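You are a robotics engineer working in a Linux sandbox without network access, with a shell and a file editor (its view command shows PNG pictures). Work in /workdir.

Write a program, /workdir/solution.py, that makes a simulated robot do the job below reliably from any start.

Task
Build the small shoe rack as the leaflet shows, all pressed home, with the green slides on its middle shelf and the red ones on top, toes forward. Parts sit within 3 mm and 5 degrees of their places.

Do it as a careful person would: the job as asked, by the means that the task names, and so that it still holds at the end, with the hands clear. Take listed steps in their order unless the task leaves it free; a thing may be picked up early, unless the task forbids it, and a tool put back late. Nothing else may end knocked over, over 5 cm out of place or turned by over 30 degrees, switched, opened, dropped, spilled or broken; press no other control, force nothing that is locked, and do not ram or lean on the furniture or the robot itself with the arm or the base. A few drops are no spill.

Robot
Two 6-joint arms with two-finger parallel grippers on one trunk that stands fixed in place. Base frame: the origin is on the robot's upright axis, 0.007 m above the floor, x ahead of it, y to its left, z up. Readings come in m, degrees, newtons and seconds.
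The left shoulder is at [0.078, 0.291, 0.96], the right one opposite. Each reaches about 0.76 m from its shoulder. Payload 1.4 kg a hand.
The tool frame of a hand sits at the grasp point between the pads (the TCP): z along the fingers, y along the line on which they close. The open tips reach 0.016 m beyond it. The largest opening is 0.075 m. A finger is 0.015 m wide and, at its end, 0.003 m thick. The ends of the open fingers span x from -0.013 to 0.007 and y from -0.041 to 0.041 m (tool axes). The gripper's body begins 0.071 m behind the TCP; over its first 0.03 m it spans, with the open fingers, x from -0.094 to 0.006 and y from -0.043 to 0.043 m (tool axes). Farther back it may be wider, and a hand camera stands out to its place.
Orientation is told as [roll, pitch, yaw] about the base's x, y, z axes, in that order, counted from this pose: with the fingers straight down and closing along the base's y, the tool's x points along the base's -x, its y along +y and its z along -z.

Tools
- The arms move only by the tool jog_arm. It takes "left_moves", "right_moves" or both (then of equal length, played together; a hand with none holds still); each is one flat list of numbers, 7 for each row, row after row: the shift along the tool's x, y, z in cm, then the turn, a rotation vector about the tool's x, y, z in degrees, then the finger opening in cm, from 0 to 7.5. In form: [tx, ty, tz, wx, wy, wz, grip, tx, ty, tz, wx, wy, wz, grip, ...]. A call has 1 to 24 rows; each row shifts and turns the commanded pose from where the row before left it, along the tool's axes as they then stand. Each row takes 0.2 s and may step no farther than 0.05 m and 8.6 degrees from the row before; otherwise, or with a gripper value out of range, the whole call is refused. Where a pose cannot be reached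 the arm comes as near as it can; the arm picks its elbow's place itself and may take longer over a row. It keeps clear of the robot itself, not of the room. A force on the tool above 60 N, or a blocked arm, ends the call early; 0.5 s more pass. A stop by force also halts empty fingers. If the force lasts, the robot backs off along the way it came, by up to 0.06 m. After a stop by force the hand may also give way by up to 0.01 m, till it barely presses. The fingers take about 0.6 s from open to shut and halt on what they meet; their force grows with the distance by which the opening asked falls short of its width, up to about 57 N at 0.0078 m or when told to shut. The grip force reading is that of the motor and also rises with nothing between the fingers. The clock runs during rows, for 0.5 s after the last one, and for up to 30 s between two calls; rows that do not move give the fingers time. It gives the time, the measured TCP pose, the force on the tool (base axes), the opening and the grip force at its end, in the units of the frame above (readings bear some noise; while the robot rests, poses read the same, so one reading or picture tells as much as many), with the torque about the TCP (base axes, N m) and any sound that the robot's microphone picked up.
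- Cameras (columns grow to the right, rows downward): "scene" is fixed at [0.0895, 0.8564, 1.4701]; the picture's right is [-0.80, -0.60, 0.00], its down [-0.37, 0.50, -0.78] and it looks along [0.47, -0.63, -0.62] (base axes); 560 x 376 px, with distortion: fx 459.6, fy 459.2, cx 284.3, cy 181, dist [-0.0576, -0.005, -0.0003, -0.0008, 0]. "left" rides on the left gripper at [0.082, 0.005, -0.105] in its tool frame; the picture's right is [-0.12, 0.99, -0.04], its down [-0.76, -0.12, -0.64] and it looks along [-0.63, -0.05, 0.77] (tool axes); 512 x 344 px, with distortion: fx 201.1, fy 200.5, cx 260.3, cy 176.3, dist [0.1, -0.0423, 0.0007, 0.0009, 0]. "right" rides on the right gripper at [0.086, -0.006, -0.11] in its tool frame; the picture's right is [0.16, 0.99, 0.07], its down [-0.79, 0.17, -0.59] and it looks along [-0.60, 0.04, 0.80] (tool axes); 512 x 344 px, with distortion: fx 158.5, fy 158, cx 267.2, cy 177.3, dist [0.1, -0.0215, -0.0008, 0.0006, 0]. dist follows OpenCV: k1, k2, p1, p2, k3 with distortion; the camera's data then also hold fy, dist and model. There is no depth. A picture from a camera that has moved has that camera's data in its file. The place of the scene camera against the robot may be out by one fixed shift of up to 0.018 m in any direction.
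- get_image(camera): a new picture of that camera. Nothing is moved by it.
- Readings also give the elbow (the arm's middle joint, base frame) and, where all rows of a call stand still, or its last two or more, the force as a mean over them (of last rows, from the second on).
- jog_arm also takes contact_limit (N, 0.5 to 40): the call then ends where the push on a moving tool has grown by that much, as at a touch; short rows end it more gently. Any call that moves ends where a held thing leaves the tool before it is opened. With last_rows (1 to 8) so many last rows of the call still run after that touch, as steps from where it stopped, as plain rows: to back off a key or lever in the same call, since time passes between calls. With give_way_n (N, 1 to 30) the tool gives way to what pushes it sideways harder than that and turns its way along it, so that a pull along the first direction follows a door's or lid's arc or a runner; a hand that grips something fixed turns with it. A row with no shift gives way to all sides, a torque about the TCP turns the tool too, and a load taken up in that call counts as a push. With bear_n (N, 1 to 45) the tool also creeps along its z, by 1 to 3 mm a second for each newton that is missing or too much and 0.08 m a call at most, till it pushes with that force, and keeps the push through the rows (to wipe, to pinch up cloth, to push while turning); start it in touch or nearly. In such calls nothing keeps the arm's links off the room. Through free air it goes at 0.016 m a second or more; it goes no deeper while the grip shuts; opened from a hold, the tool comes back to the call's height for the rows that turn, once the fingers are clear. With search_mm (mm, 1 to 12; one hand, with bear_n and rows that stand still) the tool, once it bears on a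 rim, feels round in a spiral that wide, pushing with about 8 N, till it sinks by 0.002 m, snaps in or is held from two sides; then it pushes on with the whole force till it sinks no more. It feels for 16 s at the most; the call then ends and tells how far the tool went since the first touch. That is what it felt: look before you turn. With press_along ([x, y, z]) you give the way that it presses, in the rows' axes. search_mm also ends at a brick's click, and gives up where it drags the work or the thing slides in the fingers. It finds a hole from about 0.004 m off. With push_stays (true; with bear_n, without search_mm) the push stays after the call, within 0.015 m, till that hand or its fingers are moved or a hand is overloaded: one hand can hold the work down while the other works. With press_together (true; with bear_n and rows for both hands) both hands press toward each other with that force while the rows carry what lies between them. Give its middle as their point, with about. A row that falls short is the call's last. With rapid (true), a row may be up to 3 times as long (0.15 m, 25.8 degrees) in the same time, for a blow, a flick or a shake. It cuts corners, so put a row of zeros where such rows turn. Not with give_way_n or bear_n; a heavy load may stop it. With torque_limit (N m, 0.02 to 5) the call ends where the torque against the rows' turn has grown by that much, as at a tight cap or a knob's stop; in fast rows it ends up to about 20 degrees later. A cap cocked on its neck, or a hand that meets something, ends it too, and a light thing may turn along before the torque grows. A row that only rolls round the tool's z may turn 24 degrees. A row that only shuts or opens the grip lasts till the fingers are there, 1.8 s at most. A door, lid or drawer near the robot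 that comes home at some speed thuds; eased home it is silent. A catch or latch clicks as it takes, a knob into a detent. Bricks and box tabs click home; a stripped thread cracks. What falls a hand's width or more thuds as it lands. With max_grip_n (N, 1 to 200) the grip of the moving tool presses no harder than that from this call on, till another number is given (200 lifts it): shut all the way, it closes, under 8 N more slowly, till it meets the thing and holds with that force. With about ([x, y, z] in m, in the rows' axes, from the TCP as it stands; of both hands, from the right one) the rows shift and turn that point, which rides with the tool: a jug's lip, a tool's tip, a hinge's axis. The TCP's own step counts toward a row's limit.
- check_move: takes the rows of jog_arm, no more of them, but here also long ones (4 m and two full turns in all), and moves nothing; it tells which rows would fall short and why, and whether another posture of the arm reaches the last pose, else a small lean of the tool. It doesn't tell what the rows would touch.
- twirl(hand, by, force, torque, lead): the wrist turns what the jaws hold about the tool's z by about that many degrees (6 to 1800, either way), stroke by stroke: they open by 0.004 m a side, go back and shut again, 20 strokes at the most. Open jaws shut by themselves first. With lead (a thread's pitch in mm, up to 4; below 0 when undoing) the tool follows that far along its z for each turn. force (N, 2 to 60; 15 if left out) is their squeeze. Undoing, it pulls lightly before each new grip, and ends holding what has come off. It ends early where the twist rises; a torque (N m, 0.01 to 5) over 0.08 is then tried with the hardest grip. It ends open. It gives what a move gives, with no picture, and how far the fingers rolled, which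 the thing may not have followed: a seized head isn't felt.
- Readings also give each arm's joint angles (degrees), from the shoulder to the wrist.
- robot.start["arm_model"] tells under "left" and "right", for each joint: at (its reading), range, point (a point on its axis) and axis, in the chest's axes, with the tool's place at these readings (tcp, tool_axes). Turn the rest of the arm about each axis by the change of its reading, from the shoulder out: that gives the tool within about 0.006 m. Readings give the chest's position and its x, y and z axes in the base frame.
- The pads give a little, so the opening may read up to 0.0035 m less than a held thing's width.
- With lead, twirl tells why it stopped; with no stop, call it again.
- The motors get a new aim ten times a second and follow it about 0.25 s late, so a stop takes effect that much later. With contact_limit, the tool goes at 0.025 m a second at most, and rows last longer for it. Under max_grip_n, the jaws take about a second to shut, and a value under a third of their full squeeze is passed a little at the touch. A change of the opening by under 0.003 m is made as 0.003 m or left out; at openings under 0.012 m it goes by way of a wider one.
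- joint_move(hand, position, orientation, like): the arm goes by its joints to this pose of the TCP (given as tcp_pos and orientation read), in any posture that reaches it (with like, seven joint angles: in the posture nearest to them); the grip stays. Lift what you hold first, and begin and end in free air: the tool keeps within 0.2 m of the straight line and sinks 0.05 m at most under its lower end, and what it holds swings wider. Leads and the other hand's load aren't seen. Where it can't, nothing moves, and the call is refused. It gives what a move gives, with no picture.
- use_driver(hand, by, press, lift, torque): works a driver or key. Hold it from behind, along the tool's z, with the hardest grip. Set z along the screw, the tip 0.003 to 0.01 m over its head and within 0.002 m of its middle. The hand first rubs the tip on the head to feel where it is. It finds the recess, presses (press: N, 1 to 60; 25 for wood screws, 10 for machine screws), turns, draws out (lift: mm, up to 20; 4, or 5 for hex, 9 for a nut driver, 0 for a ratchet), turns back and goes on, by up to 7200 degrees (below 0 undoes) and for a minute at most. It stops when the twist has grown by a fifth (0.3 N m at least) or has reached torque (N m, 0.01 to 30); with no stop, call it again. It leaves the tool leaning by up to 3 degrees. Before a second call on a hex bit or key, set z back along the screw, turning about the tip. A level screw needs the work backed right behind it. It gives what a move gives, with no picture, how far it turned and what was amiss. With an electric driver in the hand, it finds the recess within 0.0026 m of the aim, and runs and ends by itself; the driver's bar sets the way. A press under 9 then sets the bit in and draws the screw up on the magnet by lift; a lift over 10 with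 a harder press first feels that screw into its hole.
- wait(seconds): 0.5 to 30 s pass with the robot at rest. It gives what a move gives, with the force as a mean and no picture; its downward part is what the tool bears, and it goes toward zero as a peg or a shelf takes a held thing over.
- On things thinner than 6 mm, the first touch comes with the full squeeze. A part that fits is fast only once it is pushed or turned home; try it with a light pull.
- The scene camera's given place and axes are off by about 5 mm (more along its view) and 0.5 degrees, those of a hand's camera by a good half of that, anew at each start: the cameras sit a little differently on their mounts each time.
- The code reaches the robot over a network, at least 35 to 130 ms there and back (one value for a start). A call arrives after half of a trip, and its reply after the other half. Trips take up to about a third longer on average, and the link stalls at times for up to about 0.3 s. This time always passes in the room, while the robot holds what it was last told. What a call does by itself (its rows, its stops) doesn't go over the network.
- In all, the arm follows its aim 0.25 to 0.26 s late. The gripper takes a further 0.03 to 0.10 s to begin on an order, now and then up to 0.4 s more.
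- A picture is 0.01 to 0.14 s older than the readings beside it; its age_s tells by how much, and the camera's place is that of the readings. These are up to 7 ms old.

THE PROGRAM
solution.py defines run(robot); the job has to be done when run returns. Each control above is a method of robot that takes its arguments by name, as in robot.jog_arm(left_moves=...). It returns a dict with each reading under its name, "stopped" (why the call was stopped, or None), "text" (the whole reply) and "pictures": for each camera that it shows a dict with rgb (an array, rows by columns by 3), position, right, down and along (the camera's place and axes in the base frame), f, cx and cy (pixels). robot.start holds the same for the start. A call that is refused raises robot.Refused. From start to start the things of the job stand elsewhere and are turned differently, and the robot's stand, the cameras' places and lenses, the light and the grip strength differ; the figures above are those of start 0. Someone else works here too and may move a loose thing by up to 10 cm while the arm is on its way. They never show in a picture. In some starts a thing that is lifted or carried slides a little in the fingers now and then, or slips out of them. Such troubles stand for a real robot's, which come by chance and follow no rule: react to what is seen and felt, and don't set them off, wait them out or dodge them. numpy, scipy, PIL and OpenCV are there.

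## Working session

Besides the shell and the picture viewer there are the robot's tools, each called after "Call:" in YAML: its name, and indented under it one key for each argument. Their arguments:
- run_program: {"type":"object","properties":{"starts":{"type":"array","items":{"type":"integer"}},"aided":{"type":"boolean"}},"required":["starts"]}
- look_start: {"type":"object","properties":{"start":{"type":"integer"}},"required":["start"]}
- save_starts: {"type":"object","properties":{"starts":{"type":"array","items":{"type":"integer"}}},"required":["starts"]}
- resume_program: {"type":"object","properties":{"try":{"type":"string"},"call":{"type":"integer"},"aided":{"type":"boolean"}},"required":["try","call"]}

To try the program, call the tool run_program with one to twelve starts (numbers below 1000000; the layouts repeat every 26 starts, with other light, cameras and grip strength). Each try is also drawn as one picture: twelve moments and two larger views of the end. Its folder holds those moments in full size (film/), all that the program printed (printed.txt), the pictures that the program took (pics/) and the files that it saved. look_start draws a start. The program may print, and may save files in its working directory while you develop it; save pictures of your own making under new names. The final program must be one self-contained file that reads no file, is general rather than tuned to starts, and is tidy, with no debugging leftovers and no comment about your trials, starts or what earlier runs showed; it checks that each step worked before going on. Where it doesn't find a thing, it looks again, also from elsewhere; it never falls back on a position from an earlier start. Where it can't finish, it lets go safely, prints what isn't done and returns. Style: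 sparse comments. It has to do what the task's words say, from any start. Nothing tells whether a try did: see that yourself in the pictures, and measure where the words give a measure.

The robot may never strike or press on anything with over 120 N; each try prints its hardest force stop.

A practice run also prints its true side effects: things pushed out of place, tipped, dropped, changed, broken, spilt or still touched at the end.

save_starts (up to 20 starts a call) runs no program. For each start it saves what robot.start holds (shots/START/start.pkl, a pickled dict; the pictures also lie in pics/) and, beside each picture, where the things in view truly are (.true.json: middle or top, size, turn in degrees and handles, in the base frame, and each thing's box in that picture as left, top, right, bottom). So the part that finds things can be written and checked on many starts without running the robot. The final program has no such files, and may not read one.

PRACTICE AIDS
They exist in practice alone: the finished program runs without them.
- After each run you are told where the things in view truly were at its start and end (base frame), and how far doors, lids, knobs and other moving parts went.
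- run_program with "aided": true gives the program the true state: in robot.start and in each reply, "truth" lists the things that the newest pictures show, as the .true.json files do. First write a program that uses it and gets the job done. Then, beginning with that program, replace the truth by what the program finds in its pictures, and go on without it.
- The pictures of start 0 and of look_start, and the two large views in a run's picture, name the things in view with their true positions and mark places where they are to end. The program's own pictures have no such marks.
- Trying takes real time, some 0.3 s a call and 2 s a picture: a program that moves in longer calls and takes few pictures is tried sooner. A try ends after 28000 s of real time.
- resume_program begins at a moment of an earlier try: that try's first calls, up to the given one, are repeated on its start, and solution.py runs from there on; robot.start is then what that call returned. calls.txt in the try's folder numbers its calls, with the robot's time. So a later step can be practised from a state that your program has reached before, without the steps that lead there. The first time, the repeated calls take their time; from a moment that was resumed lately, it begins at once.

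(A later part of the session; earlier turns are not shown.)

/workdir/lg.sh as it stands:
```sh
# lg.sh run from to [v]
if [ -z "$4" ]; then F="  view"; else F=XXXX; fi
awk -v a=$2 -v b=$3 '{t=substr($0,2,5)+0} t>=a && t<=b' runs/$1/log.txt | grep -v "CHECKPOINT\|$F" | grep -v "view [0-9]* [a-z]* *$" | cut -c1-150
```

```bash
cd /workdir && cat src/kin.py src/shapes.py
```

```text
import contextlib
import functools
import itertools

import cv2
import numpy as np
from scipy.spatial.transform import Rotation

# ---------------------------------------------------------------- poses

UP = np.array([0.0, 0.0, 1.0])
DOWN_TOOL = np.diag([-1.0, 1.0, -1.0])
SIDE = {"left": 1.0, "right": -1.0}
OTHER = {"left": "right", "right": "left"}


def rot(v):
    v = np.asarray(v, float)
    if v.ndim == 1:
        return cv2.Rodrigues(v)[0]
    return Rotation.from_rotvec(v.reshape(-1, 3)).as_matrix().reshape(v.shape + (3,))


def rotvec(R):
    return Rotation.from_matrix(R).as_rotvec()


def about(axis, deg):
    a = np.radians(deg)
    i, j = (axis + 1) % 3, (axis + 2) % 3
    R = np.zeros(np.shape(a) + (3, 3))
    R[..., axis, axis] = 1
    R[..., i, i] = R[..., j, j] = np.cos(a)
    R[..., j, i] = np.sin(a)
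    R[..., i, j] = -R[..., j, i]
    return R


def rx(deg):
    return about(0, deg)


def ry(deg):
    return about(1, deg)


def rz(deg):
    return about(2, deg)


def pose(R, p=(0, 0, 0)):
    T = np.zeros(np.broadcast_shapes(np.shape(R)[:-2], np.shape(p)[:-1]) + (4, 4))
    T[..., :3, :3], T[..., :3, 3], T[..., 3, 3] = R, p, 1
    return T


def shift(x=0.0, y=0.0, z=0.0):
    return pose(np.eye(3), np.stack(np.broadcast_arrays(x, y, z), -1))


def twist(x):
    return pose(rot(x[..., 3:6]), x[..., :3])


def untwist(T):
    return np.concatenate([T[..., :3, 3], rotvec(T[..., :3, :3])], -1)


inv = np.linalg.inv


def apply(T, P):
    """Points P carried by a pose, or by each of a stack of poses."""
    if T.ndim == 2:
        return np.asarray(P) @ T[:3, :3].T + T[:3, 3]
    return P @ np.swapaxes(T[..., :3, :3], -1, -2) + T[..., None, :3, 3]


def scaled(T, s):
    return pose(T[..., :3, :3], T[..., :3, 3] * s)


def length(v):
    return np.linalg.norm(v, axis=-1)


def unit(v):
    return v / np.maximum(length(v), 1e-12)[..., None]


def yaw_of(T):
    return np.degrees(np.arctan2(T[..., 1, 0], T[..., 0, 0]))


def tilt_of(T):
    return np.degrees(np.arccos(np.clip(T[..., 2, 2], -1, 1)))


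def wrap(deg, period=360.0):
    return (deg + period / 2) % period - period / 2


def gap(A, B):
    """Distance (m) and angle (degrees) between two poses."""
    cos = ((A[..., :3, :3] * B[..., :3, :3]).sum((-1, -2)) - 1) / 2
    return length(A[..., :3, 3] - B[..., :3, 3]), np.degrees(np.arccos(np.clip(cos, -1, 1)))


def blend(A, B, t):
    t = np.asarray(t, float)[..., None]
    turn = rotvec(A[:3, :3].T @ B[:3, :3])
    return pose(A[:3, :3] @ rot(turn * t), A[:3, 3] + t * (B[:3, 3] - A[:3, 3]))


def point_motion(P):
    """For each point, the matrix that turns a small twist into its shift."""
    return np.concatenate([np.tile(np.eye(3), (len(P), 1, 1)), np.cross(P[:, None], np.eye(3))], 2)


def tool_axes(heading, tilt):
    """Fingers down, then leaning by tilt towards the heading; they close level."""
    return rz(heading) @ ry(-np.asarray(tilt, float)) @ DOWN_TOOL


def combinations(*values):
    return [a.ravel() for a in np.meshgrid(*values, indexing="ij")]


# ---------------------------------------------------------------- arm geometry

SHOULDER_Z, UPPER_ARM, WRIST_LINK = 0.96, 0.264, 0.074
FOREARM, FOREARM_BEND = np.hypot(0.245, 0.06), np.arctan2(0.06, 0.245)
TCP_FROM_WRIST = np.array([0.044, 0.0, 0.1663])
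JOINT_LOW = np.array([-148.0, -88, 2, -88, -88, -118])
JOINT_HIGH = np.array([148.0, 118, 175, 88, 88, 118])
JOINT_STIFFNESS = np.array([225.0, 225, 240, 13, 11, 10])
LEVEL_TOOL = np.array([[0.0, 0, 1], [0, 1, 0], [-1, 0, 0]])


def arm_base(hand):
    return np.array([0.06, 0.3 * SIDE[hand], SHOULDER_Z])


def bearing(hand, p):
    d = p - arm_base(hand)
    return np.degrees(np.arctan2(d[..., 1], d[..., 0]))


def forward(hand, q):
    """Tool pose, and a point on each joint's axis and that axis."""
    q = np.moveaxis(np.asarray(q, float), -1, 0)
    swing = rz(q[0])
    shoulder = arm_base(hand) + 0.02 * swing[..., 0]
    elbow = shoulder + UPPER_ARM * (swing @ ry(q[1]))[..., 2]
    fore = elbow + swing @ ry(q[1] + q[2] - 90) @ [0.245, 0, 0.06]
    link = swing @ ry(q[1] + q[2] + q[3] - 90)
    wrist = fore + WRIST_LINK * link[..., 0]
    R = link @ rz(q[4]) @ rx(q[5]) @ LEVEL_TOOL
    points = np.stack([shoulder - 0.02 * swing[..., 0], shoulder, elbow, fore, wrist, wrist], -2)
    axes = np.stack([swing[..., 2], swing[..., 1], swing[..., 1], swing[..., 1], link[..., 2], R[..., 2]], -2)
    return pose(R, wrist + R @ TCP_FROM_WRIST), points, axes


def joint_room(q):
    return np.minimum(q - JOINT_LOW, JOINT_HIGH - q).min(-1)


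def effort(change):
    return length(change * [1, 1, 1, 0.6, 0.5, 0.3])


def inverse(hand, T):
    """Joint angles for tool poses and the room (degrees, 1 for 1 mm of reach) that they leave."""
    w = T[..., :3, 3] - T[..., :3, :3] @ TCP_FROM_WRIST - arm_base(hand)
    swing = np.degrees(np.arctan2(w[..., 1], w[..., 0]))
    M = rz(-swing) @ T[..., :3, :3] @ LEVEL_TOOL.T
    pitch = np.arctan2(-M[..., 2, 0], M[..., 0, 0])
    r = length(w[..., :2]) - 0.02 - WRIST_LINK * np.cos(pitch)
    h = w[..., 2] + WRIST_LINK * np.sin(pitch)
    d = np.hypot(r, h)
    bend = np.arccos(np.clip((d * d - UPPER_ARM ** 2 - FOREARM ** 2) / (2 * UPPER_ARM * FOREARM), -1, 1))
    lean = np.arctan2(r, h) - np.arctan2(FOREARM * np.sin(bend), UPPER_ARM + FOREARM * np.cos(bend))
    bend = bend + FOREARM_BEND
    q = np.degrees(np.stack([np.radians(swing), lean, bend, pitch - lean - bend + np.pi / 2,
                             np.arcsin(np.clip(M[..., 1, 0], -1, 1)), np.arctan2(-M[..., 1, 2], M[..., 1, 1])], -1))
    return q, np.minimum(joint_room(q), 1000 * (UPPER_ARM + FOREARM - d))


def yielding(hand, q, point):
    """How far the joints' aims have to lead them (degrees) for each newton that a point of the hand bears down with."""
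    _, joints, axes = forward(hand, q)
    return np.degrees(-np.cross(axes, point[..., None, :] - joints)[..., 2] / JOINT_STIFFNESS)


def read_pose(reply, hand):
    R = Rotation.from_euler("xyz", reply[hand + "_orientation"], degrees=True).as_matrix()
    return pose(R @ DOWN_TOOL, reply[hand + "_tcp_pos"])


# ---------------------------------------------------------------- shapes, at their nominal size

SHELF_HALF, SHELF_HEIGHT, PLATE, SKIRT = np.array([0.1476, 0.0726]), 0.030, 0.004, 0.017
BOSS_AT, BOSS_RADIUS, SOCKET_RADIUS, SOCKET_DEPTH = np.array([0.1376, 0.0625]), 0.0124, 0.0084, 0.012
CORNERS = np.array([[-1, 1, 0], [1, 1, 0], [-1, -1, 0], [1, -1, 0]]) * np.r_[BOSS_AT, 0]
SLOT_PITCH, RIM_AT = np.array([0.0564, 0.0255]), 0.0659
HUBS = np.array([[-0.0868, 0, 0], [0.0868, 0, 0]])
TUBE_RADIUS, TUBE_LENGTH = 0.008, 0.127
STOREY = TUBE_LENGTH + SHELF_HEIGHT - 2 * SOCKET_DEPTH
BLOCK_HALF, BLOCK_HEIGHT = np.array([0.13, 0.042]), 0.026
BLOCK_HOLES = np.array([[x, y, 0.006] for x in (-0.105, -0.035, 0.035, 0.105) for y in (-0.024, 0.024)])
SLIDE_HALF, SLIDE_WIDTH, SLIDE_HEIGHT, SOLE, STRAP = 0.0675, 0.056, 0.0505, 0.015, (-0.0038, 0.0376)
SLIDE_AT = 0.056


def ring(radius, z, n=24):
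    a = np.linspace(0, 2 * np.pi, n, endpoint=False)
    return np.stack([radius * np.cos(a), radius * np.sin(a), np.full(n, z)], 1)


def box_corners(low, high):
    return np.array(list(itertools.product(*zip(low, high))), float)


def silhouette(pieces, eye, step):
    """Outline of convex pieces seen from eye. Rows: point, tangent, outward direction, wall depth."""
    ahead = unit(np.vstack(pieces).mean(0) - eye)
    across = np.linalg.svd(ahead[None])[2][1:]

    def flat(P):
        return np.float32(1000 * (P - eye) @ across.T / np.maximum((P - eye) @ ahead, 1e-3)[:, None])

    hulls = [piece[cv2.convexHull(flat(piece), returnPoints=False)[:, 0]] for piece in pieces]
    rows = []
    for hull in hulls:
        sides = np.roll(hull, -1, 0) - hull
        run = np.r_[0, np.cumsum(length(np.cross(sides, unit(hull - eye))))]
        at = np.interp(np.arange(step / 2, run[-1], step), run, np.arange(len(run)))
        k = at.astype(int)
        P = hull[k] + (at - k)[:, None] * sides[k]
        out = unit(np.cross(sides[k], P - eye))
        out *= np.sign((out * (P - hull.mean(0))).sum(1))[:, None]
        keep = np.ones(len(P), bool)
        for other in (flat(h) for h in hulls if h is not hull):
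            a, b = flat(P + 0.0005 * out)[:, None] - other, np.roll(other, -1, 0) - other
            turn = a[..., 0] * b[:, 1] - a[..., 1] * b[:, 0]
            keep &= (turn > 0).any(1) & (turn < 0).any(1)
        rows.append(np.c_[P, unit(sides[k]), out, np.zeros(len(P))][keep])
    return np.vstack(rows)


def shelf_pattern():
    """Edges of a shelf's top face, in the rows of silhouette."""
    rows = []

    def line(a, b, out, n, wall=PLATE):
        rows.extend([*np.add(a, t * np.subtract(b, a)), *out, wall] for t in (np.arange(n) + 0.5) / n)

    def arc(centre, radius, a, b, n, way, wall=PLATE):
        for u in rz(a + (b - a) * (np.arange(n) + 0.5) / n)[:, :2, 0]:
            rows.append([*(centre + radius * u), *(way * u), wall])

    long, wide, fillet = 0.0239, 0.00815, 0.0074
    for x, y in np.array(list(itertools.product(range(-1, 2), range(-2, 3)))) * SLOT_PITCH:
        line((x, y + wide), (x + long - fillet, y + wide), (0, -1), 3)
        arc((x + long - fillet, y + wide - fillet), fillet, 0, 90, 3, -1)
    fan = HUBS[1, :2]
    for inner, outer, a, b in ((0.0105, 0.0253, 0, 90), (0.0343, 0.0493, 0, 45), (0.0343, 0.0493, 45, 90)):
        arc(fan, outer, a + (b - a) / 4, b - (b - a) / 4, 4, -1)
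        if b - a < 90:
            arc(fan, inner, a + 14, b - 14, 2, 1)
        for angle, way in ((a, 1), (b, -1)):
            u, v = rz(angle)[:2, 0], way * rz(angle)[:2, 1]
            line(fan + u * (inner + 0.004) + v * 0.0038, fan + u * (outer - 0.004) + v * 0.0038, v, 2)
    line((0, SHELF_HALF[1]), (0.128, SHELF_HALF[1]), (0, 1), 16, SKIRT)
    line((SHELF_HALF[0], 0), (SHELF_HALF[0], 0.053), (1, 0), 8, SKIRT)
    arc(BOSS_AT, BOSS_RADIUS, -25, 115, 6, 1, SHELF_HEIGHT)
    x, y, u, v, wall = np.vstack([np.array(rows) * [i, j, i, j, 1] for i in (1, -1) for j in (1, -1)]).T
    return np.stack([x, y, 0 * x, -v, u, 0 * x, u, v, 0 * x, wall], 1)


def slide_pieces():
    """Heel, toe and strap."""
    arc = rz(np.arange(0, 111, 10))[:, :2, 0]
    under, over = np.array([0.0024, 0.0003, 0.0058]), np.array([0.0152, 0.0122, 0.0154])
    layers = (under, 0.0014), (under + 0.0025, 0), (over, 0), (over + 0.0025, 0.0038)
    sole = [[[x, side * y, np.interp(x, [-0.067, 0.03, 0.067], heights)] for heights, inset in layers for side in (1, -1)
             for x, y in [*([at, 0] + arc * [np.sign(at) * (long - inset), wide - inset]), (-0.02, 0.0237 - inset)]]
            for at, long, wide in ((-0.0421, 0.025, 0.0232), (0.0383, 0.0284, 0.0269))]
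    strap = [[x, side * 0.0279 * y, 0.0049 + rise * z] for y, z in np.abs(arc[:10]) ** 0.8 for side in (1, -1)
             for x, rise in zip(STRAP, (0.0453, 0.0368))]
    return [np.array(piece) for piece in sole + [strap]]


class Shape:
    """Edges to look for, and boxes (low, high corner) that hide or stop other things."""

    def __init__(self, pieces, step, inset, boxes, pattern=None):
        self.pieces, self.step, self.inset, self.pattern = pieces, step, inset, pattern
        self.boxes = np.array(boxes, float)
        self.middle = (self.boxes[:, 0].min(0) + self.boxes[:, 1].max(0)) / 2
        grids = [combinations(*[np.linspace(a, b, int((b - a) / 0.03) + 2) for a, b in box.T]) for box in self.boxes]
        self.points = np.vstack([np.stack(g, 1) for g in grids])
        marks = self.points if pattern is None else pattern[:, :3]
        self.marks = marks[np.random.default_rng(0).permutation(len(marks))[:40]]

    def edges(self, eye, squash=1.0):
        if self.pattern is not None and eye[2] > 0.12 * length(eye):
            return self.pattern
        return silhouette([piece * [1, squash, 1] for piece in self.pieces], eye, self.step)


PLATE_BOX = [[*-SHELF_HALF, -SKIRT], [*SHELF_HALF, 0]]
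BLOCK_BOX = [[*-BLOCK_HALF, 0], [*BLOCK_HALF, BLOCK_HEIGHT]]
BOSS = np.vstack([ring(BOSS_RADIUS, 0), ring(BOSS_RADIUS, -SHELF_HEIGHT)])
SHELF = Shape([box_corners(*PLATE_BOX)] + [c + BOSS for c in CORNERS], 0.003, 0.0035,
              [PLATE_BOX] + [[c - [0.011, 0.011, SHELF_HEIGHT], c + [0.011, 0.011, 0]] for c in CORNERS], shelf_pattern())
TUBE = Shape([np.vstack([ring(TUBE_RADIUS, 0), ring(TUBE_RADIUS, TUBE_LENGTH)])], 0.002, 0.002,
             [[[-0.0075, -0.0075, 0], [0.0075, 0.0075, TUBE_LENGTH]]])
BLOCK = Shape([box_corners(*BLOCK_BOX)], 0.003, 0.004, [BLOCK_BOX])
SLIDE = Shape(slide_pieces(), 0.0025, 0.005, [[[-SLIDE_HALF, -0.022, 0], [SLIDE_HALF, 0.022, SOLE]],
                                             [[STRAP[0], -0.027, 0], [STRAP[1], 0.027, 0.032]],
                                             [[STRAP[0], -0.018, 0], [STRAP[1], 0.018, SLIDE_HEIGHT]]])

# A finger's sections along the tool's z: where its back edge lies and how thick it is at its front.
FINGER_Z = np.array([-0.072, -0.056, -0.040, -0.020, -0.008, 0.0, 0.007, 0.013, 0.016])
FINGER_BACK = np.array([-0.068, -0.056, -0.0437, -0.0304, -0.023, -0.0178, -0.0114, -0.0059, -0.002])
FINGER_THICK = np.array([0.029, 0.028, 0.0198, 0.0111, 0.0069, 0.0057, 0.0045, 0.0034, 0.003])
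FINGER_FRONT = 0.005
FINGERTIP = np.array([0.003, 0, 0.016])
FINGER_GAP = np.array([[x, 0, z] for z, back in zip(FINGER_Z[::2], FINGER_BACK[::2]) for x in (back, FINGER_FRONT)])
FINGER_BALLS, UPPER_ARM_BALLS = 36, slice(-13, -8)


def finger_edges(width):
    z = np.linspace(-0.039, 0.0125, 24)
    rows = []
    for side in (1, -1):
        back = np.stack([np.interp(z, FINGER_Z, FINGER_BACK), 0 * z + side * width / 2, z], 1)
        outer = np.stack([0 * z + FINGER_FRONT, side * (width / 2 + np.interp(z, FINGER_Z, FINGER_THICK)), z], 1)
        for P, way in ((back, -side), (outer, side)):
            rows.append(np.c_[P, unit(np.gradient(P, axis=0)), np.tile([0, way, 0, 0], (len(z), 1))])
        rows.append([[0.0043, side * (width / 2 + 0.0013), 0.016, 0, 1, 0, 0.6, 0, 0.8, 0]] * 3)
    return np.vstack(rows)


def hand_pieces(width):
    """Convex pieces of a hand that its own camera sees."""
    pieces = [box_corners((-0.094, -0.052, -0.094), (0.006, 0.052, -0.066)),
              box_corners((-0.08, -0.04, -0.16), (-0.004, 0.04, -0.09))]
    for side in (1, -1):
        y = side * width / 2
        cuts = np.array([[[back, y, z], [FINGER_FRONT, y, z], [FINGER_FRONT, y + side * thick, z]]
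                         for z, back, thick in zip(FINGER_Z, FINGER_BACK, FINGER_THICK)])
        pieces += [cuts[:4].reshape(-1, 3), cuts[3:].reshape(-1, 3)]
    return pieces


def hand_balls(width, camera):
    """Balls (x, y, z, radius) that fill a hand."""
    balls = []
    for z in (0.0135, 0.005, -0.006, -0.019, -0.035, -0.057):
        back, thick = np.interp(z, FINGER_Z, FINGER_BACK), np.interp(z, FINGER_Z, FINGER_THICK)
        for x, r in ((FINGER_FRONT - thick / 2, thick / 2), (back / 2, thick / 3), (back + thick / 4, thick / 4)):
            balls += [[x, side * (width / 2 + r), z, r + 0.001] for side in (1, -1)]
    balls += [[x, y, -0.085, 0.018] for x in (-0.08, -0.044, -0.008) for y in (-0.034, 0, 0.034)]
    balls += [[-0.044, 0, z, 0.036] for z in (-0.11, -0.14)]
    balls += [[*(camera + [0.006, 0, -0.008]), 0.021]]
    balls += [[x, 0, -0.112, 0.01] for x in (0.01, 0.035, 0.06)]
    return np.array(balls)


def link_balls(joints, axes):
    """Centres and radii of balls that fill an arm's links."""
    _, shoulder, elbow, fore, wrist, _ = np.moveaxis(joints, -2, 0)
    ahead, motor = unit(fore - elbow), 0.06 * axes[..., 4, :]
    crook = elbow + 0.045 * ahead + 0.05 * np.cross(ahead, axes[..., 1, :])
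    centres = [shoulder + t * (elbow - shoulder) for t in (0.2, 0.4, 0.6, 0.8, 1)]
    centres += [crook + t * (fore - crook) for t in (0, 0.25, 0.5, 0.75, 1)]
    centres += [wrist, wrist + motor, (fore + wrist) / 2 + motor]
    return np.stack(centres, -2), np.array([0.046] * 7 + [0.04] * 6)
```

```bash
cd /workdir && bash lg.sh 034_start127 380 470 v | head -70; grep -n ROBOT runs/034_start127/log.txt | cut -c1-500 | head
```

```text
[  380 #311]   view 166 left cr0(452,0.97,1.6) pi2(138,1.00,0.2)
[  382 #313]   view 167 left cr0(463,0.98,0.6) pi2(141,1.00,0.3)
[  382 #313] push miss [0.1 0.5 0.1] [-0.03  0.15  0.09]
[  384 #314] push right 39.27520179976395 [0.003 0.    0.016]
[  388 #317]   view 168 right bl1(148,0.96,0.7) cr0(434,0.81,0.6)
[  388 #317]   view 169 scene bl1(388,0.97,0.1) cr0(309,0.89,0.2) pi2(135,0.83,0.2)
[  392 #320]   view 170 right bl1(235,0.95,0.6) cr0(340,0.79,0.3)
[  392 #320] push miss [0.8 0.1 1. ] [-0.16  0.15 -0.08]
[  397 #322] ROBOT None ['heard: snap']
[  402 #326] STEP 5 a green slide
[  408 #327] > take right green slide4 tilt 45
[  411 #330]   view 171 right !bl1(77,0.60,0.5) !cr0(92,0.57,0.8) pi2(479,0.93,0.9) gr4(55,0.63,0.7)
[  411 #330]   view 172 scene bl1(156,0.92,0.2) cr0(295,0.95,2.7) pi2(98,1.00,0.3) gr4(64,0.89,0.7)
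[  413 #330] ROBOT stopped in row 6 (right hand): the force on the tool passed its limit at 82 N (the readings are from after the stop) (hand on the r
[  413 #331] TROUBLE a move ended early: stopped in row 6 (right hand): the force on the tool passed its limit at 82 N (the readings are from after th
[  413 #331] > draw_back
[  415 #333] ROBOT refused it found no way there; nothing moved
[  420 #339]   view 173 scene pi2(397,1.00,0.1) bl1(168,0.96,0.4) cr0(102,0.92,1.9) BL3(424,0.88,0.3) !gr4(12,0.14,0.7) S:gr4=73,0.94 gr5(53,0.91,0.5)
[  420 #339]   view 174 left bl1(447,0.96,0.9) cr0(367,0.92,2.2) pi2(185,0.99,0.2) BL3(302,0.94,0.9) re6(72,0.92,0.3) re7(115,0.98,0.7)
[  420 #339]   view 175 right pi2(475,0.92,0.4) !bl1(77,0.57,0.6) !cr0(71,0.52,0.6) !cr0(72,0.53,0.6) !bl1(79,0.59,0.6) BL3(198,0.87,1.8) gr4(71,0.72,
[  427 #340] > take right green slide4 tilt 45
[  429 #344]   view 176 right !bl1(45,0.46,0.8) !cr0(55,0.57,0.5) pi2(425,0.92,0.5) gr4(59,0.66,0.9)
[  429 #344]   view 177 scene bl1(154,0.93,0.2) cr0(298,0.98,1.2) pi2(97,0.99,0.3) gr4(45,0.98,0.6)
[  431 #347]   view 178 right !bl1(40,0.56,0.5) !cr0(33,0.45,0.7) pi2(208,0.77,0.2) gr4(52,0.63,0.5)
[  431 #347]   view 179 scene bl1(154,0.93,0.3) cr0(296,0.97,0.8) pi2(97,0.99,0.1)
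[  434 #350]   view 180 right !pi2(46,0.51,0.5) gr4(52,0.83,1.2)
[  434 #350]   view 181 scene bl1(153,0.93,0.4) cr0(296,0.98,0.6) pi2(95,0.99,0.1)
[  434 #350] grip miss [ 2.1 -0.7 -0.5] [ 0.04  0.33 -0.39]
[  438 #352] width 0.0441 0.058144564940304656
[  443 #355]   view 182 right bl1(295,0.93,0.7) !cr0(63,0.45,1.3) pi2(93,0.90,1.1) gr4(28,0.62,2.8)
[  443 #355] slip [ 3.6 -0.2 -0.6] [-0.15  0.28 -0.33]
[  446 #357]   view 183 right bl1(92,0.90,0.6) cr0(336,0.80,2.5) gr4(30,0.68,0.9)
[  446 #357] slip [ 4.  -0.3 -1.1] [-0.16  0.66 -0.35]
[  446 #357] > watch left  
[  450 #361]   view 184 left cr0(475,0.84,0.7) pi2(209,1.00,1.3) gr4(80,0.85,1.4) gr4(79,0.84,0.6) gr4(81,0.86,0.4)
[  450 #361]   view 185 right bl1(92,0.87,0.2) cr0(322,0.77,1.0) gr4(29,0.63,1.9) gr4(28,0.62,1.6) gr4(30,0.67,1.4)
[  450 #361]   view 186 scene bl1(363,0.91,0.3) cr0(254,0.76,0.3) pi2(156,0.87,0.1) gr4(45,0.87,1.0) gr4(46,0.88,0.8) gr4(46,0.88,0.8)
[  455 #365]   view 187 right bl1(272,0.83,0.8) cr0(274,0.80,1.5) gr4(34,0.74,1.0)
[  455 #365]   view 188 left cr0(383,0.94,0.6) pi2(210,0.99,0.9) gr4(80,0.85,1.5)
[  455 #365] seen [-0.1 -2.2  2.9] [-0.1 -2.   3.3] [ 2.2  1.9 -0.2] aim [0. 0.]
[  458 #368]   view 189 right bl1(255,0.80,0.6) cr0(296,0.84,0.5) gr4(33,0.72,0.7)
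[  458 #368]   view 190 left cr0(382,0.94,0.4) pi2(210,1.00,0.4) gr4(82,0.87,1.2)
[  458 #368] seen [ 0.6 -0.5  3.8] [ 0.6 -0.2  4. ] [ 4.4  3.7 -0.7] aim [0. 0.]
[  460 #371]   view 191 right bl1(287,0.85,0.4) cr0(267,0.81,1.5) gr4(30,0.68,0.7)
[  460 #371]   view 192 left cr0(365,0.94,0.4) pi2(212,1.00,0.3) gr4(80,0.85,0.4)
[  460 #371] seen [ 1.  -0.   0.6] [1.  0.2 0.3] [ 2.1  2.1 -0.2] aim [0. 0.]
[  460 #371] > release right cream shelf0
[  465 #377]   view 193 right cr0(329,0.86,1.2) gr4(68,0.76,0.7)
[  465 #377]   view 194 left cr0(358,0.93,0.4) pi2(209,0.98,0.2) gr4(111,0.89,1.0)
[  465 #377]   view 195 scene bl1(357,0.90,0.4) cr0(218,0.88,0.2) pi2(156,0.89,0.4) gr4(87,0.90,0.9)
[  465 #377] slide off [-2.6 -1.1 -0.3] [ 0.14 -0.22 -0.29]
[  465 #377] TROUBLE the green slide lies off its place
[  465 #377] > draw_back
[  470 #383]   view 196 scene pi2(394,0.98,0.1) bl1(175,0.97,0.3) BL3(447,0.93,0.3) gr5(54,0.93,0.3) re6(122,0.98,0.1) re7(106,0.96,0.3)
[  470 #383]   view 197 left bl1(425,0.92,1.1) pi2(191,0.99,0.4) cr0(205,0.91,0.4) BL3(346,0.95,0.7) gr4(90,0.91,0.7) gr5(37,0.88,0.5) re6(70,0.88,0.5
[  470 #383]   view 198 right cr0(345,0.89,1.3) gr4(72,0.80,1.2)
39:[   66 #46] ROBOT None ['heard: snap']
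122:[  167 #135] ROBOT None ['heard: snap']
174:[  231 #192] ROBOT None ['heard: snap']
206:[  279 #230] ROBOT None ['heard: snap']
280:[  397 #322] ROBOT None ['heard: snap']
286:[  413 #330] ROBOT stopped in row 6 (right hand): the force on the tool passed its limit at 82 N (the readings are from after the stop) (hand on the robot's body); the commanded pose is now the measured one []
289:[  415 #333] ROBOT refused it found no way there; nothing moved
```

```bash
cd /workdir && cat src/world.py
```

```text
# ---------------------------------------------------------------- where everything is

ROBOT_BOX = np.array([[-0.25, -0.42, 0.82], [0.142, 0.42, 0.885]])


def spread(mm, deg):
    """Standard deviations of a pose, from millimetres and degrees."""
    return np.r_[np.ones(3) * mm / 1000, np.radians(np.ones(3) * deg)]


class Thing:
    """Its parent is None (the room), a hand or another thing. T is None while its place is unknown."""

    def __init__(self, name, shape, colour=None):
        self.name, self.shape, self.colour = name, shape, colour
        self.parent, self.T, self.fit, self.done, self.girth = None, None, None, False, 0.0

    def placed(self):
        return self.T is not None and (not isinstance(self.parent, Thing) or self.parent.placed())

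    def root(self):
        """The thing that this one moves with."""
        return self.parent.root() if isinstance(self.parent, Thing) and self.shape is not SLIDE else self


class World:
    """A Kalman filter over the things' poses and size, the work's height and the errors of arms and cameras."""

    PLAY = np.array([0.12, 0.1, 0.12, 0.25, 0.3, 0.4, 0.0003, 0.0003, 0.0003])

    def __init__(self, start):
        self.rng = np.random.default_rng(0)
        self.x, self.P, self.at = np.zeros(0), np.zeros((0, 0)), {}
        self.shelves = [Thing("shelf", SHELF, "pale") for _ in range(3)]
        self.slides = [Thing(f"{c} slide", SLIDE, c) for c in ("green", "green", "red", "red")]
        self.tubes = [Thing("tube", TUBE) for _ in BLOCK_HOLES]
        self.block = Thing("tube block", BLOCK, "wood")
        self.things = self.shelves + [self.block] + self.slides + self.tubes
        self.add("size", [1.0], [0.05])
        self.add("floor", [0.75], [0.015])
        self.add("scene", 0, spread(11, 0.7))
        self.q, self.width, self.lens, self.mount = {}, {}, {}, {}
        for hand in SIDE:
            self.add((hand, "joints"), 0, [1.0, 1.0, 1.2, 2.2, 2.2, 3.0])
            self.add((hand, "sag"), [1.0, 1.0, 0.0], [1.0, 1.5, 4.0])
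            self.add((hand, "base"), 0, [0.002] * 3)
            self.add((hand, "tool"), 0, spread(2, 1))
            self.add((hand, "mount"), 0, spread(2.5, 0.35))
            self.add((hand, "play"), 0, self.PLAY)
            self.lens[hand] = View(hand, start["pictures"][hand])
            self.mount[hand] = inv(read_pose(start, hand)) @ self.lens[hand].T
        self.lens["scene"] = View("scene", start["pictures"]["scene"])
        for thing in self.things:
            self.add(thing, 0, np.zeros(6))
        for tube, hole in zip(self.tubes, BLOCK_HOLES):
            self.put(tube, self.block, shift(*hole), spread([0.6, 0.6, 0.4], 0.5))
        self.fences, self.ground = [(np.eye(4), ROBOT_BOX)], None
        self.read(start)

    # -- the filter

    def add(self, key, mean, sigma):
        self.at[key] = slice(len(self.x), len(self.x) + len(sigma))
        self.x, self.P = np.pad(self.x, (0, len(sigma))), np.pad(self.P, (0, len(sigma)))
        self.renew(key, sigma)
        self.x[self.at[key]] = mean

    def renew(self, key, sigma, kept=0.0):
        at, kept = self.at[key], kept * np.ones(len(sigma))
        self.x[at] *= kept
        self.P[at] *= kept[:, None]
        self.P[:, at] *= kept
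        self.P[at, at] += np.diag(np.square(sigma) * (1 - kept ** 2))

    def get(self, key, X=None):
        return (self.x if X is None else X)[..., self.at[key]]

    def linear(self, value, x):
        values = value(x + 1e-6 * np.eye(len(x) + 1, len(x), -1))
        return values[0], (values[1:] - values[0]).T / 1e-6

    def doubt(self, value):
        H = self.linear(value, self.x)[1]
        return H @ self.P @ H.T

    def fuse(self, value, info, pull=0.0):
        """Takes in a measurement of value(x), given as its information matrix and vector."""
        x = self.x
        for _ in range(2):
            seen, H = self.linear(value, x)
            PH = self.P @ H.T
            gain = PH @ inv(np.eye(len(H)) + info @ H @ PH)
            x = self.x + gain @ (pull - info @ (seen + H @ (self.x - x)))
        P = self.P - gain @ info @ PH.T
        self.x, self.P = x, (P + P.T) / 2

    def assume(self, residual, sigma):
        self.fuse(residual, np.diag(1 / np.square(sigma)))

    def read(self, reply):
        for hand in SIDE:
            q = inverse(hand, read_pose(reply, hand))[0]
            moved = np.abs(q - self.q.get(hand, q))
            backlash = (np.minimum(moved, 0.1) / self.PLAY[:6]) ** 2 / 2
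            self.renew((hand, "play"), self.PLAY, np.exp(-np.r_[moved / 3 + backlash, [moved.max() / 20] * 3]))
            self.q[hand], self.width[hand] = q, reply[hand + "_width"]

    # -- poses, for the estimate or for a stack X of states

    @property
    def size(self):
        return self.get("size")[0]

    @property
    def floor(self):
        return self.get("floor")[0]

    def hand(self, hand, X=None, q=None):
        q = self.q[hand] if q is None else q
        T, joints, axes = forward(hand, q)
        weight_at = (T[..., None, :3, 3] + 2 * joints[..., 4:5, :]) / 3
        levers = -np.cross(axes, weight_at - joints)[..., 1:4, 2]
        play = self.get((hand, "play"), X)
        q = q + self.get((hand, "joints"), X) + play[..., :6] + (self.get((hand, "sag"), X) * levers) @ np.eye(3, 6, 1)
        base = pose(np.eye(3), self.get((hand, "base"), X) + play[..., 6:])
        return base @ forward(hand, q)[0] @ twist(self.get((hand, "tool"), X))

    def joints_for(self, hand, goal):
        """Joint readings at which the hand truly has this pose, and the room that they leave."""
        q, room = inverse(hand, goal)
        for _ in range(2):
            q, room = inverse(hand, goal @ inv(self.hand(hand, q=q)) @ forward(hand, q)[0])
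        return q, room

    def camera(self, camera, X=None):
        if camera == "scene":
            return self.lens[camera].T @ twist(self.get(camera, X))
        return self.hand(camera, X) @ self.on_hand(camera, X)

    def on_hand(self, hand, X=None):
        return self.mount[hand] @ twist(self.get((hand, "mount"), X))

    def place(self, thing, X=None):
        if thing is None:
            return np.eye(4)
        if thing in SIDE:
            return self.hand(thing, X)
        return self.within(thing.parent, thing.T @ twist(self.get(thing, X)), X)

    def within(self, parent, T, X=None):
        """Pose in the room of a pose in a parent; in a thing it is given at the nominal size."""
        return self.place(parent, X) @ (scaled(T, self.get("size", X)) if isinstance(parent, Thing) else T)

    def relative(self, thing, parent, X=None):
        T = inv(self.place(parent, X)) @ self.place(thing, X)
        return scaled(T, 1 / self.get("size", X)) if isinstance(parent, Thing) else T

    def put(self, thing, parent, T, sigma):
        thing.parent, thing.T = parent, T
        self.renew(thing, sigma)

    def attach(self, thing, parent):
        T, at = self.relative(thing, parent), self.at[thing]
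        F = np.eye(len(self.x))
        F[at] = self.linear(lambda X: untwist(inv(T) @ self.relative(thing, parent, X)), self.x)[1]
        self.x[at], self.P = 0, F @ self.P @ F.T
        thing.parent, thing.T = parent, T

    def loosen(self, thing, sigma, frame=None):
        """The thing may have moved by so much, in the axes of frame and about its origin."""
        A = np.eye(4) if frame is None else inv(self.place(thing)) @ frame
        G = np.kron(np.eye(2), A[:3, :3])
        G[:3, 3:] = np.cross(A[:3, 3], A[:3, :3].T).T
        thing.T = thing.T @ twist(self.get(thing))
        self.x[self.at[thing]] = 0
        self.P[self.at[thing], self.at[thing]] += G * np.square(sigma) @ G.T

    def stir(self, thing, mm, deg):
        """The thing may have slid: any way in a hand, else along what it lies on."""
        if thing.parent in SIDE:
            self.loosen(thing, spread([mm, mm / 3, mm], [deg, 1.5 * deg, deg]), self.hand(thing.parent))
        else:
            self.loosen(thing, spread([mm, mm, mm / 10], [deg / 6, deg / 6, deg]), shift(*self.place(thing)[:3, 3]))

    def rest(self, thing, lying, level):
        """The thing lies on the work as in this pose: level on the mat, or perhaps partly off it."""
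        def residual(X):
            T = self.place(thing, X)
            return np.c_[T[:, 2, 3:] - self.get("floor", X) - lying[2, 3] * self.get("size", X), T[:, :2, :3] @ lying[2, :3]]
        self.assume(residual, (spread(0.4, 0.2) if level else spread(2.5, 1.2))[2:5])

    def known(self):
        return [thing for thing in self.things if thing.placed()]

    def snapshot(self, thing):
        return thing.parent, thing.T, self.x.copy(), self.P.copy()

    def restore(self, thing, snapshot):
        thing.parent, thing.T, self.x, self.P = *snapshot[:2], snapshot[2].copy(), snapshot[3].copy()

    def held(self, hand):
        return next((thing for thing in self.known() if thing.parent == hand), None)

    # -- what stands in the way

    def mark_out(self):
        """Notes where the work surely bears, and fences off what lies behind and beside the things."""
        self.ground = np.vstack([apply(self.place(thing), box_corners(*thing.shape.boxes[0])[::2] * self.size / 2)[:, :2]
                                 for thing in self.known() if thing.parent is None])
        frame = self.place(self.shelves[0]) @ self.facing(self.shelves[0])
        points = np.vstack([apply(inv(frame) @ self.place(thing), thing.shape.points * self.size) for thing in self.known()])
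        right, back = points.max(0)[:2] + [0.12, 0.03]
        self.fences += [(frame, np.array([[-2, back, -1], [2, 2, 0.25]])), (frame, np.array([[right, -2, -1], [2, 2, 2]])),
                        (frame, np.array([[-2, back + 0.12, -1], [2, 2, 2]]))]

    def facing(self, shelf):
        """The turn that makes a shelf's y point away from the robot."""
        return pose(rz(0 if self.place(shelf)[0, 1] > 0 else 180))

    def boxes(self, skip=(), solid=True):
        """Frames and corners of the fences' and things' boxes. If solid, a fitted shelf fills the room under it."""
        pairs = list(self.fences)
        for thing in self.known():
            if thing not in skip:
                under = STOREY * (solid and thing.shape is SHELF and isinstance(thing.parent, Thing))
                pairs += zip(itertools.repeat(self.place(thing)), (thing.shape.boxes - [under * UP, 0 * UP]) * self.size)
        return inv(np.array([T for T, _ in pairs])), np.array([box for _, box in pairs])

    def balls(self, hand, q=None, width=None):
        """Centres and radii of the balls of a hand and its arm."""
        q = self.q[hand] if q is None else q
        own = hand_balls(self.width[hand] if width is None else width, self.mount[hand][:3, 3])
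        centres, radii = link_balls(*forward(hand, q)[1:])
        return np.concatenate([apply(self.hand(hand, q=q), own[:, :3]), centres], -2), np.r_[own[:, 3], radii]

    def screens(self, camera, skip=()):
        """The boxes and balls that can hide something from a camera."""
        frames, boxes = (a[len(self.fences):] for a in self.boxes(skip, False))
        balls = [self.balls(hand) for hand in SIDE if hand != camera]
        return (frames, boxes + [[-0.002, -0.002, 0], [0.002, 0.002, 0]],
                np.vstack([c for c, _ in balls]), np.concatenate([r for _, r in balls]) + 0.007)

    def obstacles(self, hand, skip=()):
        return (*self.boxes(skip), self.floor), self.balls(OTHER[hand])

    # -- looking

    def view(self, camera, picture):
        view = View(camera, picture)
        if camera != "scene":
            self.mask_hand(view)
        return view

    def mask_hand(self, view):
        view.cover([apply(inv(self.on_hand(view.camera)), piece) for piece in hand_pieces(self.width[view.camera])])

    def take(self, fit, seen, prior):
        self.fuse(seen, inv(fit.spread) - inv(prior), np.linalg.solve(fit.spread, fit.shift))

    def see_fingers(self, view):
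        hand, edges = view.camera, finger_edges(self.width[view.camera])
        T = inv(self.on_hand(hand))

        def seen(X):
            return untwist(inv(self.on_hand(hand, X) @ T))

        prior = self.doubt(seen)
        fit = Fit(view, -view.soft.max(2), T, prior, lambda _: edges, np.zeros(6))
        if fit.share > 0.6:
            self.take(fit, seen, prior)

    def match(self, view, thing):
        """The best fit of a thing near where it should be; None if too little of it can be seen."""
        def in_camera(X=None):
            return scaled(inv(self.camera(view.camera, X)) @ self.place(thing, X), 1 / self.get("size", X))

        def visible_edges(at):
            shown, whole = [], 0
            for n, (part, A, screens) in enumerate(parts):
                edges = part.shape.edges(inv(at @ A)[:3, 3], squash)
                edges = np.c_[apply(A, edges[:, :3]), edges[:, 3:9] @ np.kron(np.eye(2), A[:3, :3].T), edges[:, 9], [n] * len(edges)]
                whole += len(edges)
                edges = edges[view.shows(apply(at, edges[:, :3]))[1]]
                shown.append(edges[~hidden(camera[:3, 3], apply(camera, apply(at, edges[:, :3]) * self.size), *screens)])
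            edges = np.vstack(shown)
            edges = edges[(edge_frame(view, at, edges)[2] * edges[:, 6:9]).sum(1) * shape.inset > 0.55]
            return edges if len(edges) > min(0.3 * whole, 70 * len(parts) ** 0.6) else edges[:0]

        shape, T, camera = thing.shape, in_camera(), self.camera(view.camera)
        squash = self.width[thing.parent] / thing.girth if thing.parent in SIDE and shape is SLIDE else 1.0
        parts = [(part, self.relative(part, thing), self.screens(view.camera, [part]))
                 for part in self.things if part is thing or part.parent is thing is self.block]
        edges = visible_edges(T)
        if not len(edges):
            return None
        image = view.tinted(None if shape is BLOCK else thing.colour)

        def seen(X):
            return untwist(inv(T) @ in_camera(X))

        prior = self.doubt(seen) + np.diag(spread(0.01, 0.005) ** 2)
        J = np.c_[edges[:, 6:9], np.cross(edges[:, :3], edges[:, 6:9])]
        blur = np.sqrt(((J @ prior) * J).sum(1).mean()) / shape.inset
        starts = likely_shifts(view, image, T, prior, blur, edges, shape.inset, self.rng)
        fits = [Fit(view, image, T, prior, visible_edges, start, thing.colour in VIVID) for start in starts]
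        for fit in fits:
            for met in (fit.met[fit.edges[:, 10] == n] for n in range(len(parts)) if fit.count):
                fit.share = min(fit.share, 0.25 + (met.sum() + 8) / (len(met) + 8))
        fit = max(fits, key=lambda fit: fit.count * fit.share)
        fit.seen, fit.prior, fit.blur = seen, prior, blur
        return fit

    def locate(self, view, thing):
        """True if the thing was seen about where expected, False if not, None if that place can't be seen."""
        fit = self.match(view, thing)
        if fit is None:
            return None
        if fit.share < (0.8 if fit.blur > 2 else 0.6) or fit.surprise > 6 or colour_share(view, thing, fit) < 0.5:
            return False
        self.take(fit, fit.seen, fit.prior)
        thing.fit = fit
        return True

    def see_foot(self, views, tube):
        """Moves a held tube along its axis to where its even colour ends in the pictures; tells whether that was far."""
        T, shifts, score = self.place(tube), np.arange(-0.03, 0.03, 0.001), 0
        way = UP * np.sign(TUBE_LENGTH / 2 - (inv(T) @ self.hand(tube.parent))[2, 3])
        for view in views:
            camera = self.camera(view.camera)
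            edges = TUBE.edges(apply(inv(T), camera[:3, 3]) / self.size)
            P = apply(T, edges[np.argsort(edges[:, 6:9] @ way)[-5:], :3] * self.size + shifts[:, None, None] * way)
            uv, shown = view.shows(apply(inv(camera), P))
            shown = shown.all(1) & ~hidden(camera[:3, 3], P.mean(1), *self.screens(view.camera, [tube]))
            colour = sample(view.tinted(None), uv).mean(1)
            change = np.tanh(length(colour[4:] - colour[:-4]) / 50)
            before = np.r_[np.ones(5), np.maximum.accumulate(change)[:-5]]
            score = score + (change - 2 * np.maximum(before - 0.15, 0)) * (np.convolve(~shown, np.ones(11), "same") == 0)[2:-2]
        slip = shifts[2 + np.argmax(score - 0.3 * np.tanh(np.abs(shifts[2:-2]) / 0.006))]
        if abs(slip) > 0.0025:
            tube.T = tube.T @ shift(*slip * way)
        return abs(slip) > 0.0025

    def candidates(self, view, thing, lying, count=4):
        """Poses, turned from `lying` about the upright, at which the thing's outline shows in a plan view."""
        edges = thing.shape.edges(apply(inv(lying), 9 * UP))
        top = apply(lying, edges[:, :3] * self.size)[:, 2].mean()
        cell, corner = 0.003, np.array([0.1, -0.75])
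        ground = np.dstack([*(np.mgrid[:260, :510] * cell + corner[:, None, None]), np.full((260, 510), top)])
        uv, ok = view.shows(apply(inv(self.camera(view.camera)), ground))
        ok = np.float32(ok)
        plan = sample(view.tinted(thing.colour or "pale"), uv) * ok
        plan = np.tanh((plan - cv2.GaussianBlur(plan, (0, 0), 4) / (cv2.GaussianBlur(ok, (0, 0), 4) + 1e-6)) / 25) * ok
        yaws = np.arange(0, 360, 15) if thing.shape is SLIDE else np.arange(0, 180, 4)
        scores = []
        for yaw in yaws:
            R, stencil = (rz(yaw) @ lying[:3, :3])[:2], np.zeros((131, 131), np.float32)
            for way in (-1, 1):
                at = np.int32(np.round((edges[:, :3] + way * thing.shape.inset * edges[:, 6:9]) @ R.T * self.size / cell))
                np.add.at(stencil, tuple(np.clip(at.T + 65, 0, 130)), -way / len(edges))
            scores.append(cv2.filter2D(plan, -1, stencil, borderType=cv2.BORDER_CONSTANT))
        best, turn, found = np.max(scores, 0), np.argmax(scores, 0), []
        for _ in range(count):
            i, j = np.unravel_index(best.argmax(), best.shape)
            found.append(pose(rz(yaws[turn[i, j]]), [*ground[i, j, :2], 0]) @ lying)
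            cv2.circle(best, (int(j), int(i)), 14, -9, -1)
        return found

    def search(self, view, thing, ways):
        """Looks for a thing all over a picture. A way is how it may lie: its turn and height over the work."""
        before, best = self.snapshot(thing), None
        slide, was = thing.shape is SLIDE, yaw_of(self.place(thing)) if thing.placed() else 0
        for lying in ways:
            metric = shift(z=self.floor) @ scaled(lying, self.size)
            for T, turn in itertools.product(self.candidates(view, thing, metric), (0, 180)):
                if not slide and not -90 <= wrap(yaw_of(T) + turn - was) < 90:
                    continue
                self.put(thing, None, pose(rz(turn) @ T[:3, :3], T[:3, 3]), spread([30 if thing is self.block else 9, 9, 9], 9 if slide else 3))
                self.rest(thing, lying, self.ground is None and thing.shape is not SHELF)
                fit = None if self.overlaps(thing) else self.match(view, thing)
                if fit and fit.share > 0.8 and colour_share(view, thing, fit) > 0.7:
                    self.loosen(thing, spread([100, 100, 0], [0, 0, 45]), shift(*T[:3, 3]))
                    self.take(fit, fit.seen, fit.prior)
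                    merit = fit.count * fit.share ** 4
                    if not self.overlaps(thing) and (best is None or merit > best[0]):
                        best, thing.fit = (merit, self.snapshot(thing)), fit
                self.restore(thing, before)
        if best:
            self.restore(thing, best[1])
        return bool(best)

    def overlaps(self, thing):
        core = apply(self.place(thing), (thing.shape.points + thing.shape.middle) / 2 * self.size)
        frames, boxes = self.boxes([other for other in self.things if thing in (other, other.parent, other.root())], False)
        inside = apply(frames, core)
        return ((inside > boxes[:, :1]) & (inside < boxes[:, 1:])).all(2).any(0).mean() > 0.15


def colour_of(view, thing, fit):
    """Red over green and blue over green, as logarithms, just inside the edges."""
    uv = view.project(apply(fit.pose, fit.edges[:, :3] - thing.shape.inset * fit.edges[:, 6:9]))[0]
    logs = np.log(sample(view.soft, uv) + 5)
    return logs[:, ::2] - logs[:, 1:2]


def colour_share(view, thing, fit):
    red, blue = colour_of(view, thing, fit).T
    test = {"green": (red < -0.2) & (blue < -0.15), "red": red > 0.5, "wood": (red - blue > 0.1) | (fit.edges[:, 10] > 0)}
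    return np.mean(test.get(thing.colour, True))


def hidden(eye, P, frames, boxes, centres, radii):
    """Whether boxes or balls lie between eye (one, or one for each point) and the points P."""
    eye = np.atleast_2d(eye)
    a = apply(frames, eye)
    step = apply(frames, P) - a + 1e-12
    t0, t1 = (boxes[:, :1] - a) / step, (boxes[:, 1:] - a) / step
    near, far = np.minimum(t0, t1).max(2), np.maximum(t0, t1).min(2)
    ray, to_ball = P - eye, centres[:, None] - eye
    t = np.clip((to_ball * ray).sum(2) / (ray * ray).sum(1), 0, 1)
    return ((near < far) & (near < 1) & (far > 0)).any(0) | (length(to_ball - t[..., None] * ray) < radii[:, None]).any(0)


def box_distance(P, box):
    d = np.abs(P - box.mean(0)) - (box[1] - box[0]) / 2
    return length(np.maximum(d, 0)) + np.minimum(d.max(-1), 0)


def clearance(P, radii, frames, boxes, floor):
    """Least distance of each set of balls (P, radii) from boxes and from the work's top, up to about 0.05 m."""
    flat = np.float32(P.reshape(-1, 3))
    room = np.minimum(flat[:, 2] - floor, 0.1)
    for T, box in zip(np.float32(frames), np.float32(boxes)):
        local = T[:3, :3] @ flat.T + T[:3, 3:]
        near = np.flatnonzero(((local > box[0, :, None] - 0.1) & (local < box[1, :, None] + 0.1)).all(0))
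        room[near] = np.minimum(room[near], box_distance(local[:, near].T, box))
    return (room.reshape(P.shape[:-1]) - radii).min(-1)


def ball_distance(P, radii, centres, other_radii):
    square = (P * P).sum(-1)[..., None] - 2 * P @ centres.T + (centres * centres).sum(1)
    return ((np.sqrt(np.abs(square)) - other_radii).min(-1) - radii).min(-1)
```

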